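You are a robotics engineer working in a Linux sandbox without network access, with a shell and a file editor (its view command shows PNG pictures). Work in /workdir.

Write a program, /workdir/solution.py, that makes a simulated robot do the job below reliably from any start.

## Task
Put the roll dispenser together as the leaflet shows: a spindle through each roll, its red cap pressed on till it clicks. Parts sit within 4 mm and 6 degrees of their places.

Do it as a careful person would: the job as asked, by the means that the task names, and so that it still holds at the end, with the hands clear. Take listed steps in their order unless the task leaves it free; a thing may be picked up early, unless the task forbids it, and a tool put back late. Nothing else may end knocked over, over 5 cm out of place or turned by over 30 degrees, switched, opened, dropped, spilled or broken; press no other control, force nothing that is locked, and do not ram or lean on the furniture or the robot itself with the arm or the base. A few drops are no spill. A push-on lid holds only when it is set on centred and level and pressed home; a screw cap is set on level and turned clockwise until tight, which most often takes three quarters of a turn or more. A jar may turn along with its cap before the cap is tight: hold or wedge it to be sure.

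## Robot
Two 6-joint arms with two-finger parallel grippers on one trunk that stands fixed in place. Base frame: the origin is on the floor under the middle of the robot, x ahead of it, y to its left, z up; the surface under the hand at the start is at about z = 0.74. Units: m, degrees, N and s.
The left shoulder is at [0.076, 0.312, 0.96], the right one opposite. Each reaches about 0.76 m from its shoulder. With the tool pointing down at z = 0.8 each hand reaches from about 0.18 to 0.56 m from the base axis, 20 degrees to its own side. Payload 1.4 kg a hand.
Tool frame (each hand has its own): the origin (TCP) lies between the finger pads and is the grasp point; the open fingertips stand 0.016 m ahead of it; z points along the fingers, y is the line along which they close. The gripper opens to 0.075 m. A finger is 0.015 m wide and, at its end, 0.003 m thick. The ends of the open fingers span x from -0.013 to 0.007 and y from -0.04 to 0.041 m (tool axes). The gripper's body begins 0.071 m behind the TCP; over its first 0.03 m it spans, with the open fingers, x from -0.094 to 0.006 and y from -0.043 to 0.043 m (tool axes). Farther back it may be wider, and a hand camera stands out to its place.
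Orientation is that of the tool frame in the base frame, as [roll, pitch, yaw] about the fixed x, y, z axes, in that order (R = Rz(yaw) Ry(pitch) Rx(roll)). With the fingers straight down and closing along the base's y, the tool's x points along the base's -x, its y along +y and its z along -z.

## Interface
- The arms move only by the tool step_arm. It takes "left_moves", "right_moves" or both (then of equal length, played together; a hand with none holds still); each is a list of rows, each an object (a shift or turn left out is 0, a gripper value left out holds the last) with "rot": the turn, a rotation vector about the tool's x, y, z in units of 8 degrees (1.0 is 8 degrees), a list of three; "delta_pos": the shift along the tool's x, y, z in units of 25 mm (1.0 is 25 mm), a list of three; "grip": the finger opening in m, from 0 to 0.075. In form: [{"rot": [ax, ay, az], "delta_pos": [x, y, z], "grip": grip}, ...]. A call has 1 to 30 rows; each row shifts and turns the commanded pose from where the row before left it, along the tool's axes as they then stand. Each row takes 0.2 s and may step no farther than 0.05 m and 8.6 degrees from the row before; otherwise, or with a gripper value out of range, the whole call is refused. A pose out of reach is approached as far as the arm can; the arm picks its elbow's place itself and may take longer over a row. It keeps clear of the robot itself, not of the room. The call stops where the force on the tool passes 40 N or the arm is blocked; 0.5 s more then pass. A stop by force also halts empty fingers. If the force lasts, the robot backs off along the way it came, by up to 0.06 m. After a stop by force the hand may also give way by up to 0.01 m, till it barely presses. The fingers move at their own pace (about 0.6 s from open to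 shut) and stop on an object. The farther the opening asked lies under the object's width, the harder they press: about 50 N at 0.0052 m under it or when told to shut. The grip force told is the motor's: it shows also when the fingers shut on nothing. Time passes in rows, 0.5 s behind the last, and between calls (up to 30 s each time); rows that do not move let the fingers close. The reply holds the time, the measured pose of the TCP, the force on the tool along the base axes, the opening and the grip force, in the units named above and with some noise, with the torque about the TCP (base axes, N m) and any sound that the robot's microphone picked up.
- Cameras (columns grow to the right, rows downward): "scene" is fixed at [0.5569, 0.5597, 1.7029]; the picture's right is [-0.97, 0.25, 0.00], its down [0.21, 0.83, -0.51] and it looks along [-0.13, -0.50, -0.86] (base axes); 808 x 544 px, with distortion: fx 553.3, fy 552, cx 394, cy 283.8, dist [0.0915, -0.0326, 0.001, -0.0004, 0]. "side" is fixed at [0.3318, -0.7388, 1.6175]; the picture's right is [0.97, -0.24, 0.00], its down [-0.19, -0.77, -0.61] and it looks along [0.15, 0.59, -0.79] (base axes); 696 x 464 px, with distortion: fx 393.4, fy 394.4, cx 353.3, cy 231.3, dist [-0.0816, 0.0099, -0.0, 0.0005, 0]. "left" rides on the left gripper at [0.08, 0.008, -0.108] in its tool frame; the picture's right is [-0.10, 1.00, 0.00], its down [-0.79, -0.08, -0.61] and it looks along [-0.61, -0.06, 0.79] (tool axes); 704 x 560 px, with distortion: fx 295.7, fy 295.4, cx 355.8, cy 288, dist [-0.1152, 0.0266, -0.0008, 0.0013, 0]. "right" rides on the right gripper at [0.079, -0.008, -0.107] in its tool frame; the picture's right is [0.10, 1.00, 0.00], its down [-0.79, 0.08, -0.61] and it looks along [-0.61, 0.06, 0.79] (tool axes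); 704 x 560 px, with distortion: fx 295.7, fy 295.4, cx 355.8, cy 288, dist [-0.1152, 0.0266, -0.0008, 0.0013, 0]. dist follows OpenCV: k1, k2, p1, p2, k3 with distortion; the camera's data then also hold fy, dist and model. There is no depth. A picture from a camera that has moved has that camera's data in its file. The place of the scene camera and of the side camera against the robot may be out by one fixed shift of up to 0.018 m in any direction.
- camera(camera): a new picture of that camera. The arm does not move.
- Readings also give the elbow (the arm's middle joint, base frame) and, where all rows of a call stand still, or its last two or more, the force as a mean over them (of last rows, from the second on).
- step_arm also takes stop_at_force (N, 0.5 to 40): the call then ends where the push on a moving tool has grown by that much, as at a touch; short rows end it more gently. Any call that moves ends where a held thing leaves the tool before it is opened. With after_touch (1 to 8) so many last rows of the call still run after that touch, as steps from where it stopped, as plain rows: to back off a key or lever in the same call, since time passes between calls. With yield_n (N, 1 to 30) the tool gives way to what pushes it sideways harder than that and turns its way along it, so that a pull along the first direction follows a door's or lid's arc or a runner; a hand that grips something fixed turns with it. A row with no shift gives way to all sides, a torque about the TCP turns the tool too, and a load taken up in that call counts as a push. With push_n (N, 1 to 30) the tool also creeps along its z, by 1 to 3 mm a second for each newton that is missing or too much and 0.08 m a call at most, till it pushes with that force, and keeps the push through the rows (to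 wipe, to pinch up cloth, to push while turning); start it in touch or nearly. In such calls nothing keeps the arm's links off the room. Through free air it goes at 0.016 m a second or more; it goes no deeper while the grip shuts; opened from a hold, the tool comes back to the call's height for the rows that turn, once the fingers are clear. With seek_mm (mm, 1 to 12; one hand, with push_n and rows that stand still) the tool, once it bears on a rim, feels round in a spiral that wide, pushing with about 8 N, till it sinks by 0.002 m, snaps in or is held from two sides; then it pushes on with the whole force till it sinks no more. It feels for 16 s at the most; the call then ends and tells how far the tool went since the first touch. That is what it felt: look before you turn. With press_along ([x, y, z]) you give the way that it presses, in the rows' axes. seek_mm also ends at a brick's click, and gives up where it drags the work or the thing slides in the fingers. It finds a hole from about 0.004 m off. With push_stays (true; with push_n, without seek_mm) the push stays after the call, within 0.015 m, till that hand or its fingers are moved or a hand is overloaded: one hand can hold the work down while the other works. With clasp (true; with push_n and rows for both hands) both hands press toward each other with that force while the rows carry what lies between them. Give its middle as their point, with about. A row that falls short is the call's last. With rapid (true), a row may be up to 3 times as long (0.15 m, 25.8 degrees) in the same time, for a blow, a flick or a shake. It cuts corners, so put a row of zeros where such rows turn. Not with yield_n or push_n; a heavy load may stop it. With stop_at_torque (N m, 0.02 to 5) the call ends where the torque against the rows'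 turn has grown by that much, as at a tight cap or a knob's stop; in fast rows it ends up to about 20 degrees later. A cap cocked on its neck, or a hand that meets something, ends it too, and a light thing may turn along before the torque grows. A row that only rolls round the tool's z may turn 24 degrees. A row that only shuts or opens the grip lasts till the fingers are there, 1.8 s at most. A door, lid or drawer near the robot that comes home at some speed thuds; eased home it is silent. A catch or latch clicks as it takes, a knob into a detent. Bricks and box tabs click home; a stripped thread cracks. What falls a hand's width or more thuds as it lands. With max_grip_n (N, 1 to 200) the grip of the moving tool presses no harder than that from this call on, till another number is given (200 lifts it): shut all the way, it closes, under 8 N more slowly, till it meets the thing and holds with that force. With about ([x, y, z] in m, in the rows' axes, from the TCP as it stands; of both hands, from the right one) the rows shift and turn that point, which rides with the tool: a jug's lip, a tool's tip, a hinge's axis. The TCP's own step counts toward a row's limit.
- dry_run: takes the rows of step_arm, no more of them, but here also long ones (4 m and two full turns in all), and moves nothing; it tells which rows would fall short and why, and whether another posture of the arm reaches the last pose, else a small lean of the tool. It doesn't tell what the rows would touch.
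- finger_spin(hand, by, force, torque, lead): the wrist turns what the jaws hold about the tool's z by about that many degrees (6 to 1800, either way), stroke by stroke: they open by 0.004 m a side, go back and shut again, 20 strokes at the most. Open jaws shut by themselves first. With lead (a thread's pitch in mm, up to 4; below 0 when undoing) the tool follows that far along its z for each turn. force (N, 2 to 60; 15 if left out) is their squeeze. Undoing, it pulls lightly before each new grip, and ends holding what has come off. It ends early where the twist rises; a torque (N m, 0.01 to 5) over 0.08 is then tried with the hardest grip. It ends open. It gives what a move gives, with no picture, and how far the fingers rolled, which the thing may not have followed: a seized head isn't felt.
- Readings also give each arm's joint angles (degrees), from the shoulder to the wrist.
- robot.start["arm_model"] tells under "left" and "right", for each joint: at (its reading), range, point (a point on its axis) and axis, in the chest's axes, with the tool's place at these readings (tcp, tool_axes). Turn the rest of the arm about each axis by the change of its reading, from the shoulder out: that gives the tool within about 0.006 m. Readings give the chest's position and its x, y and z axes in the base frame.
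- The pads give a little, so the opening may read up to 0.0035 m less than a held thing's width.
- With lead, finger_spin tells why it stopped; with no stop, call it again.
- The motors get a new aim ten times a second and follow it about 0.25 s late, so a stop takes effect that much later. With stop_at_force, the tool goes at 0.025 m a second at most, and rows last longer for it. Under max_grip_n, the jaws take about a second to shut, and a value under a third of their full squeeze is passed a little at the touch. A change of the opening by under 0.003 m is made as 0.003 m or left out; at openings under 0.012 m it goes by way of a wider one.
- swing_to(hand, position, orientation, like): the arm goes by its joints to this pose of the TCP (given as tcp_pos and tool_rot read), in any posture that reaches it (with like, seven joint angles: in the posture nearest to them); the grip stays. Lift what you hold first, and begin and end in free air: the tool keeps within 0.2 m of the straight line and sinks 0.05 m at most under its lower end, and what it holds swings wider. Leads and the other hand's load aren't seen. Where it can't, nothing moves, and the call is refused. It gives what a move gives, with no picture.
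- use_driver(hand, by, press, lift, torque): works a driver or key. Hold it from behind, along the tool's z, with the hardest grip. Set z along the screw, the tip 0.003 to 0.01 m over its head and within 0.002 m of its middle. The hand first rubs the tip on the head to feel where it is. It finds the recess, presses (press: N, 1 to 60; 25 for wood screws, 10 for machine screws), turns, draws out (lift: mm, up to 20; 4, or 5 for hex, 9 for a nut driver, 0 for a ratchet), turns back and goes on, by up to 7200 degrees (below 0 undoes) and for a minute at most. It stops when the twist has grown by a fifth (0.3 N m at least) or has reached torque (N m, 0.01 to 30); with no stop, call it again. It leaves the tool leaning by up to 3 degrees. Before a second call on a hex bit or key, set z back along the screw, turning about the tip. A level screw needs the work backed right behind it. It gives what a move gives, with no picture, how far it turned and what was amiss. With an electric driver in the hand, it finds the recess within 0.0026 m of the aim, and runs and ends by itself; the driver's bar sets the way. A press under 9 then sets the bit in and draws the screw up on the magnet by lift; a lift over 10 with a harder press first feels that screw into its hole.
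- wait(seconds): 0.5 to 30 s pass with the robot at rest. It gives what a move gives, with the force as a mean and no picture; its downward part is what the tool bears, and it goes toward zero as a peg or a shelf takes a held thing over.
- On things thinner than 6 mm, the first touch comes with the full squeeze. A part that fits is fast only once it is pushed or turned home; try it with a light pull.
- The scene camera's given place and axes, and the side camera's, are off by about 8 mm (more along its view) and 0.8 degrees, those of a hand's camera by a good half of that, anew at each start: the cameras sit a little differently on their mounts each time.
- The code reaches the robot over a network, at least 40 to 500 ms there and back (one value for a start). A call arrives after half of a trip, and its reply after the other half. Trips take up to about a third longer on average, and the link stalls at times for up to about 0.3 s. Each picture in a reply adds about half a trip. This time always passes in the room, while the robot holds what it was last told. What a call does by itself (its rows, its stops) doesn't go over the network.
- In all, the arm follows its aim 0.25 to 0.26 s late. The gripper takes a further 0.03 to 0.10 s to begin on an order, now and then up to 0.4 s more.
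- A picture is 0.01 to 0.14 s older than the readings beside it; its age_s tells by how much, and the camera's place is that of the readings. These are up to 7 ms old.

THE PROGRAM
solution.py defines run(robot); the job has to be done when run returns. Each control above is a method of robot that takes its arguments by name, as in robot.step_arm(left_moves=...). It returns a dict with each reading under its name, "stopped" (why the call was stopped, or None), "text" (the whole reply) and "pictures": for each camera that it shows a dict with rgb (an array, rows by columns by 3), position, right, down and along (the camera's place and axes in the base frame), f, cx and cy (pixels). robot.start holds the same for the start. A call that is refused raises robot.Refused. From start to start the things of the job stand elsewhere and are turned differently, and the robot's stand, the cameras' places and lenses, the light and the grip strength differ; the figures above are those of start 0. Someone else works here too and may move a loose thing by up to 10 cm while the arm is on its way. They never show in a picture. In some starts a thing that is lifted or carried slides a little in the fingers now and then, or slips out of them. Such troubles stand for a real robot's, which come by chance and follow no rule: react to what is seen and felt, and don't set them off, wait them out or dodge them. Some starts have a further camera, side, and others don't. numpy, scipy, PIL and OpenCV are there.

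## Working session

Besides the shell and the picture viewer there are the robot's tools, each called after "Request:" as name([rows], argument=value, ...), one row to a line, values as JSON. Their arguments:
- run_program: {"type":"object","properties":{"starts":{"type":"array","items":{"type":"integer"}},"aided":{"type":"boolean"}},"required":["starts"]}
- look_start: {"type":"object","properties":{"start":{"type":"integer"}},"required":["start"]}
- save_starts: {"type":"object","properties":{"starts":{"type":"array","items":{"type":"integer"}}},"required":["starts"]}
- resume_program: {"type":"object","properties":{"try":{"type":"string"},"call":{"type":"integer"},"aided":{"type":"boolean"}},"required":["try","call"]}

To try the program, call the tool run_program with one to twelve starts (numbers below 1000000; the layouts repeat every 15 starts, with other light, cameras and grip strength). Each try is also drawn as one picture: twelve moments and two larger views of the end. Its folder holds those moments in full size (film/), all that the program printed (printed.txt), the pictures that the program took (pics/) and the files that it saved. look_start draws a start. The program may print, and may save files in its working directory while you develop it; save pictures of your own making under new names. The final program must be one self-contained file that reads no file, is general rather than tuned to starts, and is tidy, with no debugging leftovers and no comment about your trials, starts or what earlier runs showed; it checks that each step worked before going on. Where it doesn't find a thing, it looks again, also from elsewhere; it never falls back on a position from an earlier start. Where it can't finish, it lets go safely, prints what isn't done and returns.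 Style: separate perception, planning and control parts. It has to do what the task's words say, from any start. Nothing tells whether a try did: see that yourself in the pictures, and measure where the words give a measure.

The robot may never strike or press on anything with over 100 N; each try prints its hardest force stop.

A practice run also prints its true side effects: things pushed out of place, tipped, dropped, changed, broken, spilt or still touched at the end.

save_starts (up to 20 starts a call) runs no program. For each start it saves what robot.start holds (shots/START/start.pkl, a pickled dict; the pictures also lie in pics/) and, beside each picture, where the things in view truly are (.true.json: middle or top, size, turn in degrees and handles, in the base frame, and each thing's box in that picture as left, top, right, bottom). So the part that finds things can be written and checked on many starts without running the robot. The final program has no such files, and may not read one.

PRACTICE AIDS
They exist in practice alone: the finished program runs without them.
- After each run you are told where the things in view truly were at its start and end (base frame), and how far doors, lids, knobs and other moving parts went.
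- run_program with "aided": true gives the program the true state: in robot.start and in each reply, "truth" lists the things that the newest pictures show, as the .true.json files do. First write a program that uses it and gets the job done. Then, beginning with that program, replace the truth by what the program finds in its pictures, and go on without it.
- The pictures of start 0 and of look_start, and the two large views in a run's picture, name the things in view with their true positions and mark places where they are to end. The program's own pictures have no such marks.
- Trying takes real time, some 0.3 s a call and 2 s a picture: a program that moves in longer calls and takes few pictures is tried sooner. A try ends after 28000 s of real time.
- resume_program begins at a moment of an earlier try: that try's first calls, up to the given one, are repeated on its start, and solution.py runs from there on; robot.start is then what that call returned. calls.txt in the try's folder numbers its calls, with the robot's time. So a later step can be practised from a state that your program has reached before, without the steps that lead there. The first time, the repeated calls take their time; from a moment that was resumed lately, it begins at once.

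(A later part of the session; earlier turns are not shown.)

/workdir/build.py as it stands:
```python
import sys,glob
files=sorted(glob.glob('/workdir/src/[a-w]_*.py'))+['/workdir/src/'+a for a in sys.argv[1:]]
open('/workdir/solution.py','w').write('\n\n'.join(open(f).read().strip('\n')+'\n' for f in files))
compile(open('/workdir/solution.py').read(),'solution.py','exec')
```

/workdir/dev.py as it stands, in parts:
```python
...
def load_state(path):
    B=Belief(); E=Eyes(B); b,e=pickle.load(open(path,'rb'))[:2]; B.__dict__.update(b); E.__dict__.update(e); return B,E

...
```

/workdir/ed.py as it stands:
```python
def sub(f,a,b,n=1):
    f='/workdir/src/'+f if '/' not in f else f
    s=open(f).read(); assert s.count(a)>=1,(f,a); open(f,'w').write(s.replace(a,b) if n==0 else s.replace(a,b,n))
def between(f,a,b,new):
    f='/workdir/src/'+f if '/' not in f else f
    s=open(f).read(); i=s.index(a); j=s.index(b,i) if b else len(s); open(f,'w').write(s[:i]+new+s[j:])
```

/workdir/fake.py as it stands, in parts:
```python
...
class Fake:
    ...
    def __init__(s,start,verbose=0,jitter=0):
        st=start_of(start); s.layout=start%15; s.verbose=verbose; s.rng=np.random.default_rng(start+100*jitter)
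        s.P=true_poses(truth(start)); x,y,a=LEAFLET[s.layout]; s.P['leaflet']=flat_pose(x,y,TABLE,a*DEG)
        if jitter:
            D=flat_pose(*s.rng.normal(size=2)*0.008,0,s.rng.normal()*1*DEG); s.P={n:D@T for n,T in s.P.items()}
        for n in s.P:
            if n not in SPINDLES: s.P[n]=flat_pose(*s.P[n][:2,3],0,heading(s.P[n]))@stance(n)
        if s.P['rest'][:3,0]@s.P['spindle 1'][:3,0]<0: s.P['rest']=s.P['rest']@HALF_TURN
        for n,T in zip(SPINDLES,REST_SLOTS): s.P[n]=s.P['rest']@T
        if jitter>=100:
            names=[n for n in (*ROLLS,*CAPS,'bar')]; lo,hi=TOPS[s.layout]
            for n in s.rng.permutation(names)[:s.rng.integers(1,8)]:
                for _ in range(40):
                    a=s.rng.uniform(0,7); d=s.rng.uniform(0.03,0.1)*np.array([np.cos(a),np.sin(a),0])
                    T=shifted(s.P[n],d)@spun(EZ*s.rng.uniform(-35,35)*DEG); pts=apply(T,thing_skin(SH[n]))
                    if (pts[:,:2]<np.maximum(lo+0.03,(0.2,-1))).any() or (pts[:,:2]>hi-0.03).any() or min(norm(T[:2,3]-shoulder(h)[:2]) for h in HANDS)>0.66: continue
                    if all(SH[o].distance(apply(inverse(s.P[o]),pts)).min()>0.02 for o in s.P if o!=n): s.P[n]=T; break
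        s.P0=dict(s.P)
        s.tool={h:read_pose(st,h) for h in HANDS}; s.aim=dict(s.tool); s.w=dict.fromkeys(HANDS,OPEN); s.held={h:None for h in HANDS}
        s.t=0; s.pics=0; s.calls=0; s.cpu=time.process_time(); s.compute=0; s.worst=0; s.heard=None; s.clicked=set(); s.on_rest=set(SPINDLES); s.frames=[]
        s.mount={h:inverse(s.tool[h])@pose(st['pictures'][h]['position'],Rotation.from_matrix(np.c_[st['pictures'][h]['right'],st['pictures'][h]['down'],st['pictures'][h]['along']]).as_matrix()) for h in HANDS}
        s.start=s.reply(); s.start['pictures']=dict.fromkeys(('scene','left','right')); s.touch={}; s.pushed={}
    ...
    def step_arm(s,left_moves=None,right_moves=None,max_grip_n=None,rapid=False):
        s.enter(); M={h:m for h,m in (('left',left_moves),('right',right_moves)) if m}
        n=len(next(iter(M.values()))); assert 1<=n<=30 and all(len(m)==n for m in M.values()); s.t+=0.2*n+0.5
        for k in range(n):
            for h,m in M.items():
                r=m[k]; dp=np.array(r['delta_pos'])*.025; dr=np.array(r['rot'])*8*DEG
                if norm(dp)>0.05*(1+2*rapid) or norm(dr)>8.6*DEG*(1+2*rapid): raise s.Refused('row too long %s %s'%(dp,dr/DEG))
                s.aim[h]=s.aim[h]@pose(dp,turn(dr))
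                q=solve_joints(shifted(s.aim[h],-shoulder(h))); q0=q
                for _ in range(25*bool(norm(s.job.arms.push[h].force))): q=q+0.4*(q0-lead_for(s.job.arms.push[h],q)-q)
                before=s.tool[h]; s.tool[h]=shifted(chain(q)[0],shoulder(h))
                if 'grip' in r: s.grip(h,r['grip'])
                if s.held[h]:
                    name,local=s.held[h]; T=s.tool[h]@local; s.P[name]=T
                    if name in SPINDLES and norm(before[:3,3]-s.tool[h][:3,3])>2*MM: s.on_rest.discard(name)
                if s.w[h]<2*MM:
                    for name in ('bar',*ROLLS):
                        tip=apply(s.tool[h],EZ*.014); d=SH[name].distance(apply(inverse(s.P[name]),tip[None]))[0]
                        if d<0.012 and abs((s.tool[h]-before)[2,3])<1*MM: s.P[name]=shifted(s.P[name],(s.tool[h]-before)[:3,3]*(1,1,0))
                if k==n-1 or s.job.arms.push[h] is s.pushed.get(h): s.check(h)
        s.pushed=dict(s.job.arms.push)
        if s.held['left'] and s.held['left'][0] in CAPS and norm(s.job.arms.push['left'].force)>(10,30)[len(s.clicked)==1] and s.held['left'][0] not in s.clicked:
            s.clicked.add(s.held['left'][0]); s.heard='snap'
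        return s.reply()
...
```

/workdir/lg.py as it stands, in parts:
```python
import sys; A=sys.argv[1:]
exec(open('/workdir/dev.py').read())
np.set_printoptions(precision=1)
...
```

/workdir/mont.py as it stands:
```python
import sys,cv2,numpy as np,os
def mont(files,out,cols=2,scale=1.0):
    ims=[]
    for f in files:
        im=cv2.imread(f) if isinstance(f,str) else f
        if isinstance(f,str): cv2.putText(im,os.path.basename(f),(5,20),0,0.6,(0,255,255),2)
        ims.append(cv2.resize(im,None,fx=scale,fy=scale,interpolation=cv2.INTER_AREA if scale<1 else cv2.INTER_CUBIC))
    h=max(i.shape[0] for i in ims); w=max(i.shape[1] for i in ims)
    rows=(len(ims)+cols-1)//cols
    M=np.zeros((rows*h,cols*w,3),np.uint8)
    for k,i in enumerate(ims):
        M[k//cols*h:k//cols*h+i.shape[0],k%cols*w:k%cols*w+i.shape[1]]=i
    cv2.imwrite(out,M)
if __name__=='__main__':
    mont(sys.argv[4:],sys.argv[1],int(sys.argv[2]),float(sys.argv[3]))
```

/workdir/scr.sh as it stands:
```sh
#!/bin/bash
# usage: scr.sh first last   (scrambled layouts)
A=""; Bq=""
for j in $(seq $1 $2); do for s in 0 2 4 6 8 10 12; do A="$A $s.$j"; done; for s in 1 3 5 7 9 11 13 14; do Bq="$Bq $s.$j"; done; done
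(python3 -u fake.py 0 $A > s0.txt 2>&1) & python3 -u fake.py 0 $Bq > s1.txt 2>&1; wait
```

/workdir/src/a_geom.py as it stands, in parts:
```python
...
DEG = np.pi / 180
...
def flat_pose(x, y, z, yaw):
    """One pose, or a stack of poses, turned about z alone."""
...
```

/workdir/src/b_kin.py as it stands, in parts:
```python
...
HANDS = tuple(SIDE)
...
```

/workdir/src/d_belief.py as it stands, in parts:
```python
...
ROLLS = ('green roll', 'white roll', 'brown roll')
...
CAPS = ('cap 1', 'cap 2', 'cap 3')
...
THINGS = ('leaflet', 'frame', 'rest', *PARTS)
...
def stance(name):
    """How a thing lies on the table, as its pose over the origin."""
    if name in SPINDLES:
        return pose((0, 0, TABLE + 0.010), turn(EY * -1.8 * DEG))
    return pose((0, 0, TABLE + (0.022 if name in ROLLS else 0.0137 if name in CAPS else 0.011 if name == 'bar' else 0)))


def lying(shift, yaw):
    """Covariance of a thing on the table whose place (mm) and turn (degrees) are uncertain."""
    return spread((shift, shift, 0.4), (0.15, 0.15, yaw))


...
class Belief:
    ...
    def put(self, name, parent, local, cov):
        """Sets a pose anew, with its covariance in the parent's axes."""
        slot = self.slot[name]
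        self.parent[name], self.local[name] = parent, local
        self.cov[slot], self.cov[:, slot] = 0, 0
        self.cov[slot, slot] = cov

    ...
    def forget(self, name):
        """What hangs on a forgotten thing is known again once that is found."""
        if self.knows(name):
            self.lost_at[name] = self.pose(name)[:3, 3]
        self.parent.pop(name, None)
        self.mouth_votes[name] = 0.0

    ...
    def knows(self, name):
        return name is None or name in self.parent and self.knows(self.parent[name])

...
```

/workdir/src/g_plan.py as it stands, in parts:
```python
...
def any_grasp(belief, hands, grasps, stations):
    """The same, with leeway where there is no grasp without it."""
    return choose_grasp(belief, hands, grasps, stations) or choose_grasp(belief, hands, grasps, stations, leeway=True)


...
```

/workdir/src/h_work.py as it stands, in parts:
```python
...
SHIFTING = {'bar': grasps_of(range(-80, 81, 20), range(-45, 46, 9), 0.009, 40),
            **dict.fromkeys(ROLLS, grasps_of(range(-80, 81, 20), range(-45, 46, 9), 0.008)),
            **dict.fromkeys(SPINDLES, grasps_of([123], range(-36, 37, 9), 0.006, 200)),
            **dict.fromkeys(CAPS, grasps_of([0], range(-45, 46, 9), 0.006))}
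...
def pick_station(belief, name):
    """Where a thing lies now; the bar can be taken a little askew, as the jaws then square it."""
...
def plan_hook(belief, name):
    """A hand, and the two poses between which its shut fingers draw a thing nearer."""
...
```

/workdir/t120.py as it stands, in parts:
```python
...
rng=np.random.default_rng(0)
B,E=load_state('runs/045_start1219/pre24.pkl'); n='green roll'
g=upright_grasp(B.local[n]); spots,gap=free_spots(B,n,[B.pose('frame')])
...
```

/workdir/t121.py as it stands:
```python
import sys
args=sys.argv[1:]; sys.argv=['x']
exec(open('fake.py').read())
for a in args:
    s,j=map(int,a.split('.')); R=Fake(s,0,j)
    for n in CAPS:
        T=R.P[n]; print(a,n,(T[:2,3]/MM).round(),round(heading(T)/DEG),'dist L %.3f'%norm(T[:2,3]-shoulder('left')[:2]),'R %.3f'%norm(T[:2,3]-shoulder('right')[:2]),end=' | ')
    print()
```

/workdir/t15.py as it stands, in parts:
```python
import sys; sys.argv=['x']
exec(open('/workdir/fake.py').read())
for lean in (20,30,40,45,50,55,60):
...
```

Request:
run_program(starts=[217,213,215,222], aided=true)

```text
start 217: the program ran to its end; ended at 68 s after 39 calls; force stops 0; side effects: none; picture: runs/046_start217/film.png
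truly, at the start (base frame, m): dispenser frame middle [0.534, 0.027, 0.769], turned -89.0 degrees; baking paper refill middle [0.553, 0.294, 0.762], turned -73.0 degrees; cling film refill middle [0.713, 0.355, 0.762], turned 105.0 degrees; food bag refill middle [0.419, 0.291, 0.762], turned -111.0 degrees; spindle middle [0.45, -0.252, 0.761], turned 2.0 degrees; spindle middle [0.51, -0.25, 0.761], turned 2.0 degrees; spindle middle [0.57, -0.248, 0.761], turned 2.0 degrees; guide bar middle [0.426, -0.439, 0.751], turned -4.0 degrees; end cap middle [0.39, 0.435, 0.754], turned -7.0 degrees; end cap middle [0.443, 0.444, 0.754], turned 10.0 degrees; end cap middle [0.611, 0.448, 0.754], turned 16.0 degrees; spindle rest middle [0.509, -0.239, 0.752], turned -88.0 degrees; foil sample middle [0.348, -0.749, 0.751], turned -2.0 degrees
truly, at the end (base frame, m): dispenser frame middle [0.534, 0.027, 0.769], turned -89.0 degrees; baking paper refill middle [0.553, 0.294, 0.762], turned -73.0 degrees; cling film refill middle [0.713, 0.355, 0.762], turned 105.0 degrees; food bag refill middle [0.419, 0.291, 0.762], turned -111.0 degrees; spindle middle [0.45, -0.252, 0.761], turned 2.0 degrees; spindle middle [0.51, -0.25, 0.761], turned 2.0 degrees; spindle middle [0.57, -0.248, 0.761], turned 2.0 degrees; guide bar middle [0.426, -0.439, 0.751], turned -4.0 degrees; end cap middle [0.39, 0.435, 0.754], turned -7.0 degrees; end cap middle [0.443, 0.444, 0.754], turned 10.0 degrees; end cap middle [0.555, 0.412, 0.754], turned -142.0 degrees; spindle rest middle [0.509, -0.239, 0.752], turned -88.0 degrees; leaflet middle [0.813, -0.044, 0.873], turned -79.0 degrees
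cap 1 [615.5 444.9 753.8] 106.70904552871797 call 15
  now [563.  407.1 753.7] 130.07322894051444 call 39
cap 1 [563.  407.1 753.7] 130.07322894051444 call 39
Setback Trouble('the cap 1 is out of reach') call 39

start 213: the program ran to its end; ended at 48 s after 28 calls; force stops 0; side effects: none; picture: runs/046_start213/film.png
truly, at the start (base frame, m): dispenser frame middle [0.506, 0.087, 0.769], turned -82.0 degrees; baking paper refill middle [0.491, 0.339, 0.762], turned -90.0 degrees; cling film refill middle [0.724, 0.385, 0.762], turned 4.0 degrees; food bag refill middle [0.351, 0.334, 0.762], turned 161.0 degrees; spindle middle [0.437, -0.209, 0.761], turned 2.0 degrees; spindle middle [0.497, -0.207, 0.761], turned 2.0 degrees; spindle middle [0.557, -0.205, 0.761], turned 2.0 degrees; guide bar middle [0.723, -0.259, 0.751], turned -79.0 degrees; end cap middle [0.44, 0.494, 0.754], turned -30.0 degrees; end cap middle [0.472, 0.552, 0.754], turned 35.0 degrees; end cap middle [0.603, 0.529, 0.754], turned -7.0 degrees; spindle rest middle [0.496, -0.196, 0.752], turned -88.0 degrees; foil sample middle [0.298, -0.699, 0.751], turned -2.0 degrees; paper sample middle [0.473, -0.704, 0.751], turned 3.0 degrees
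truly, at the end (base frame, m): dispenser frame middle [0.506, 0.087, 0.769], turned -82.0 degrees; baking paper refill middle [0.491, 0.339, 0.762], turned -90.0 degrees; cling film refill middle [0.724, 0.385, 0.762], turned 4.0 degrees; food bag refill middle [0.351, 0.334, 0.762], turned 161.0 degrees; spindle middle [0.437, -0.209, 0.761], turned 2.0 degrees; spindle middle [0.497, -0.207, 0.761], turned 2.0 degrees; spindle middle [0.557, -0.205, 0.761], turned 2.0 degrees; guide bar middle [0.723, -0.259, 0.751], turned -79.0 degrees; end cap middle [0.44, 0.494, 0.754], turned -30.0 degrees; end cap middle [0.472, 0.552, 0.754], turned 35.0 degrees; end cap middle [0.505, 0.551, 0.754], turned -13.0 degrees; red label screen middle [0.457, 0.875, 0.746], turned -85.0 degrees; foil sample middle [0.298, -0.699, 0.751], turned -2.0 degrees; yellow label screen middle [0.542, 0.897, 0.746], turned -93.0 degrees; spindle rest middle [0.496, -0.196, 0.752], turned -88.0 degrees; paper sample middle [0.473, -0.704, 0.751], turned 3.0 degrees
cap 1 [609.4 525.  753.4] -98.94253626368668 call 18
  now [510.5 546.3 753.7] -101.03201808195243 call 28
cap 1 [510.5 546.3 753.7] -101.03201808195243 call 28
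Setback Trouble('the cap 1 is out of reach') call 28

start 215: the program ran to its end; ended at 67 s after 41 calls; force stops 0; side effects: none; picture: runs/046_start215/film.png
truly, at the start (base frame, m): dispenser frame middle [0.359, -0.227, 0.769], turned 93.0 degrees; baking paper refill middle [0.553, -0.114, 0.762], turned -92.0 degrees; cling film refill middle [0.62, -0.061, 0.762], turned -91.0 degrees; food bag refill middle [0.466, 0.202, 0.762], turned -178.0 degrees; spindle middle [0.351, -0.517, 0.761], turned -24.0 degrees; spindle middle [0.406, -0.541, 0.761], turned -24.0 degrees; spindle middle [0.461, -0.566, 0.761], turned -24.0 degrees; guide bar middle [0.542, -0.806, 0.751], turned 177.0 degrees; end cap middle [0.345, 0.057, 0.754], turned -23.0 degrees; end cap middle [0.445, 0.137, 0.754], turned 17.0 degrees; end cap middle [0.571, 0.088, 0.754], turned -6.0 degrees; red label screen middle [0.457, 0.475, 0.746], turned -85.0 degrees; yellow label screen middle [0.542, 0.497, 0.746], turned -93.0 degrees; spindle rest middle [0.41, -0.531, 0.752], turned -114.0 degrees
truly, at the end (base frame, m): dispenser frame middle [0.359, -0.227, 0.769], turned 93.0 degrees; baking paper refill middle [0.553, -0.114, 0.762], turned -92.0 degrees; cling film refill middle [0.62, -0.061, 0.762], turned -91.0 degrees; food bag refill middle [0.466, 0.202, 0.762], turned -178.0 degrees; spindle middle [0.351, -0.517, 0.761], turned -24.0 degrees; spindle middle [0.406, -0.541, 0.761], turned -24.0 degrees; spindle middle [0.461, -0.566, 0.761], turned -24.0 degrees; guide bar middle [0.542, -0.806, 0.751], turned 177.0 degrees; end cap middle [0.345, 0.057, 0.754], turned -23.0 degrees; end cap middle [0.445, 0.137, 0.754], turned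 17.0 degrees; end cap middle [0.385, 0.101, 0.754], turned -10.0 degrees; spindle rest middle [0.41, -0.531, 0.752], turned -114.0 degrees; red label screen middle [0.457, 0.475, 0.746], turned -85.0 degrees; yellow label screen middle [0.542, 0.497, 0.746], turned -93.0 degrees
cap 1 [585.6  76.4 753.7] -96.39113762327658 call 16
  now [516.9  78.3 753.7] -89.92172862552171 call 29
cap 1 [516.9  78.3 753.7] -89.92172862552171 call 29
  now [397.3  92.  753.7] -100.66949085366387 call 41

start 222: the program ran to its end; ended at 63 s after 43 calls; force stops 0; side effects: none; picture: runs/046_start222/film.png
truly, at the start (base frame, m): dispenser frame middle [0.576, 0.028, 0.769], turned -95.0 degrees; baking paper refill middle [0.384, 0.378, 0.762], turned 0.0 degrees; cling film refill middle [0.682, 0.309, 0.762], turned 104.0 degrees; food bag refill middle [0.378, 0.253, 0.762], turned -143.0 degrees; spindle middle [0.447, -0.279, 0.761], turned 17.0 degrees; spindle middle [0.504, -0.261, 0.761], turned 17.0 degrees; spindle middle [0.562, -0.243, 0.761], turned 17.0 degrees; guide bar middle [0.5, -0.525, 0.751], turned 24.0 degrees; end cap middle [0.404, 0.445, 0.754], turned -14.0 degrees; end cap middle [0.564, 0.512, 0.754], turned 15.0 degrees; end cap middle [0.528, 0.459, 0.754], turned 32.0 degrees; spindle rest middle [0.501, -0.251, 0.752], turned -73.0 degrees; foil sample middle [0.348, -0.749, 0.751], turned -2.0 degrees
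truly, at the end (base frame, m): dispenser frame middle [0.576, 0.028, 0.769], turned -95.0 degrees; baking paper refill middle [0.384, 0.378, 0.762], turned 0.0 degrees; cling film refill middle [0.682, 0.309, 0.762], turned 104.0 degrees; food bag refill middle [0.378, 0.253, 0.762], turned -143.0 degrees; spindle middle [0.447, -0.279, 0.761], turned 17.0 degrees; spindle middle [0.504, -0.261, 0.761], turned 17.0 degrees; spindle middle [0.562, -0.243, 0.761], turned 17.0 degrees; guide bar middle [0.5, -0.525, 0.751], turned 24.0 degrees; end cap middle [0.404, 0.445, 0.754], turned -14.0 degrees; end cap middle [0.44, 0.482, 0.754], turned -180.0 degrees; end cap middle [0.528, 0.459, 0.754], turned 32.0 degrees; spindle rest middle [0.501, -0.251, 0.752], turned -73.0 degrees; red label screen middle [0.507, 0.825, 0.746], turned -85.0 degrees; foil sample middle [0.348, -0.749, 0.751], turned -2.0 degrees; yellow label screen middle [0.592, 0.847, 0.746], turned -93.0 degrees
cap 1 [565.9 508.9 753.5] -77.48894974422903 call 15
  now [500.3 489.4 753.7] 104.36815189984547 call 28
cap 1 [500.3 489.4 753.7] 104.36815189984547 call 28
  now [528.1 456.3 753.7] -54.88967424744824 call 43
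```

```bash
cd /workdir; python3 - <<'E'
from ed import *
sub('/workdir/fake.py',"for name in ('bar',*ROLLS):\n                        tip","for name in ('bar',*ROLLS,*CAPS):\n                        tip")
sub('/workdir/fake.py',"names=[n for n in (*ROLLS,*CAPS,'bar')];","names=[n for n in (*ROLLS,*CAPS,'bar')]+['frame']*2*(jitter>110);")
sub('/workdir/fake.py',"for h in HANDS)>0.66: continue","for h in HANDS)>0.70: continue")
E
python3 build.py x_dev.py; ./scr.sh 111 117; grep -c "put together" s0.txt s1.txt; grep -hv "put together" s0.txt s1.txt | grep -v "^==" | cut -c1-220 | sort | uniq -c | sort -rn; grep -h -A1 "Not done" s0.txt s1.txt | grep "^==" | cut -c1-200
```

```text
Still running in the background as job /tmp/bash_jobs.1000/cd89a4ae551b (pid 9294).
```

```bash
cat /tmp/bash_jobs.1000/cd89a4ae551b/stdout; cd /workdir; grep -h -A1 "Setback" s0.txt s1.txt | grep -v Setback | head; grep -h "^==" s0.txt s1.txt | grep "{" | grep -v "{('fit_bar', 'bar', 'frame'): -0..}" | sed 's/ t .*takes//' | grep -v "('shift', 'right', 'table'): -0.2}" | cut -c1-200
```

```text
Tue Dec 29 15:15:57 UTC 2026
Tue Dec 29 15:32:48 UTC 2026
s0.txt:49
s1.txt:55
      6 Setback: Trouble('the cap 3 is out of reach') ['fit_cap', 'choose_part', 'shift', 'hook']
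      1 Not done: fitting cap 3, fitting the guide bar
== 1.117: t 453 calls 236 pics 46 compute 13 (worst 3.9) real~22 min frame [470. 300.] -108 takes 12 
Not done: fitting cap 3, fitting the guide bar
== 4.113: 15 {('seat_roll', 'right', 'white roll'): -1.1}
== 0.114: 15 {('fit_cap', 'left', 'spindle 3'): -1.2}
== 4.115: 15 {('seat_roll', 'right', 'white roll'): -1.1}
== 6.116: 17 {('hook', 'right', 'bar'): -1.0}
== 7.111: 15 {('fit_cap', 'left', 'spindle 3'): 0}
== 3.112: 16 {('hook', 'left', 'cap 3'): -2.1, ('fit_bar', 'bar', 'frame'): -0.9}
== 7.112: 15 {('hook', 'left', 'cap 3'): -2.2}
== 3.113: 15 {('hook', 'right', 'bar'): -0.9, ('fit_bar', 'bar', 'frame'): -0.9}
== 11.113: 15 {('seat_roll', 'right', 'white roll'): -1.1, ('fit_bar', 'bar', 'frame'): -0.2}
== 3.114: 16 {('hook', 'right', 'bar'): -0.5, ('fit_bar', 'bar', 'frame'): -0.2}
== 3.115: 19 {('hook', 'right', 'bar'): -2.1}
== 3.116: 15 {('hook', 'right', 'bar'): -2.2, ('fit_bar', 'bar', 'frame'): -0.9}
== 14.117: 17 {('seat_roll', 'left', 'white roll'): -1.2, ('fit_bar', 'bar', 'frame'): -0.7}
```

```bash
cd /workdir; python3 t121.py 1.117; python3 - <<'E'
exec(open('/workdir/dev.py').read())
B,E=load_state('runs/045_start1219/pre24.pkl')
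for n in THINGS:
    if n!='cap 1' and B.knows(n): B.forget(n)
for r in (0.60,0.64,0.66,0.68,0.70,0.72):
    out=[]
    for yaw in (90,70,45,20,0):
        B.put('cap 1',None,flat_pose(0.06+r,0.3,0,yaw*DEG)@stance('cap 1'),lying(1,1))
        g=any_grasp(B,['left'],SHIFTING['cap 1'],[pick_station(B,'cap 1')])
        out.append(('G' if g else '-')+('H' if plan_hook(B,'cap 1') else '-'))
    print(r,out)
E
```

```text
1.117 cap 1 [373. 649.] -78 dist L 0.468 R 0.999 | 1.117 cap 2 [438. 681.] -108 dist L 0.537 R 1.052 | 1.117 cap 3 [581. 747.] -82 dist L 0.687 R 1.170 | 
0.6 ['GH', 'GH', 'GH', 'G-', 'G-']
0.64 ['-H', '-H', 'GH', 'G-', 'G-']
0.66 ['-H', '-H', 'GH', 'G-', 'G-']
0.68 ['-H', '-H', '--', 'G-', '--']
0.7 ['--', '-H', '--', '--', '--']
0.72 ['--', '--', '--', '--', '--']<string>:42: DeprecationWarning: Pickle, copy, and deepcopy support will be removed from itertools in Python 3.14.
```

```bash
cd /workdir; rm -rf old/src_u; cp -r src old/src_u; python3 build.py x_dev.py; df -h /workdir | tail -1
```

```text
/dev/vda        252G   15G   67G  18% /
```

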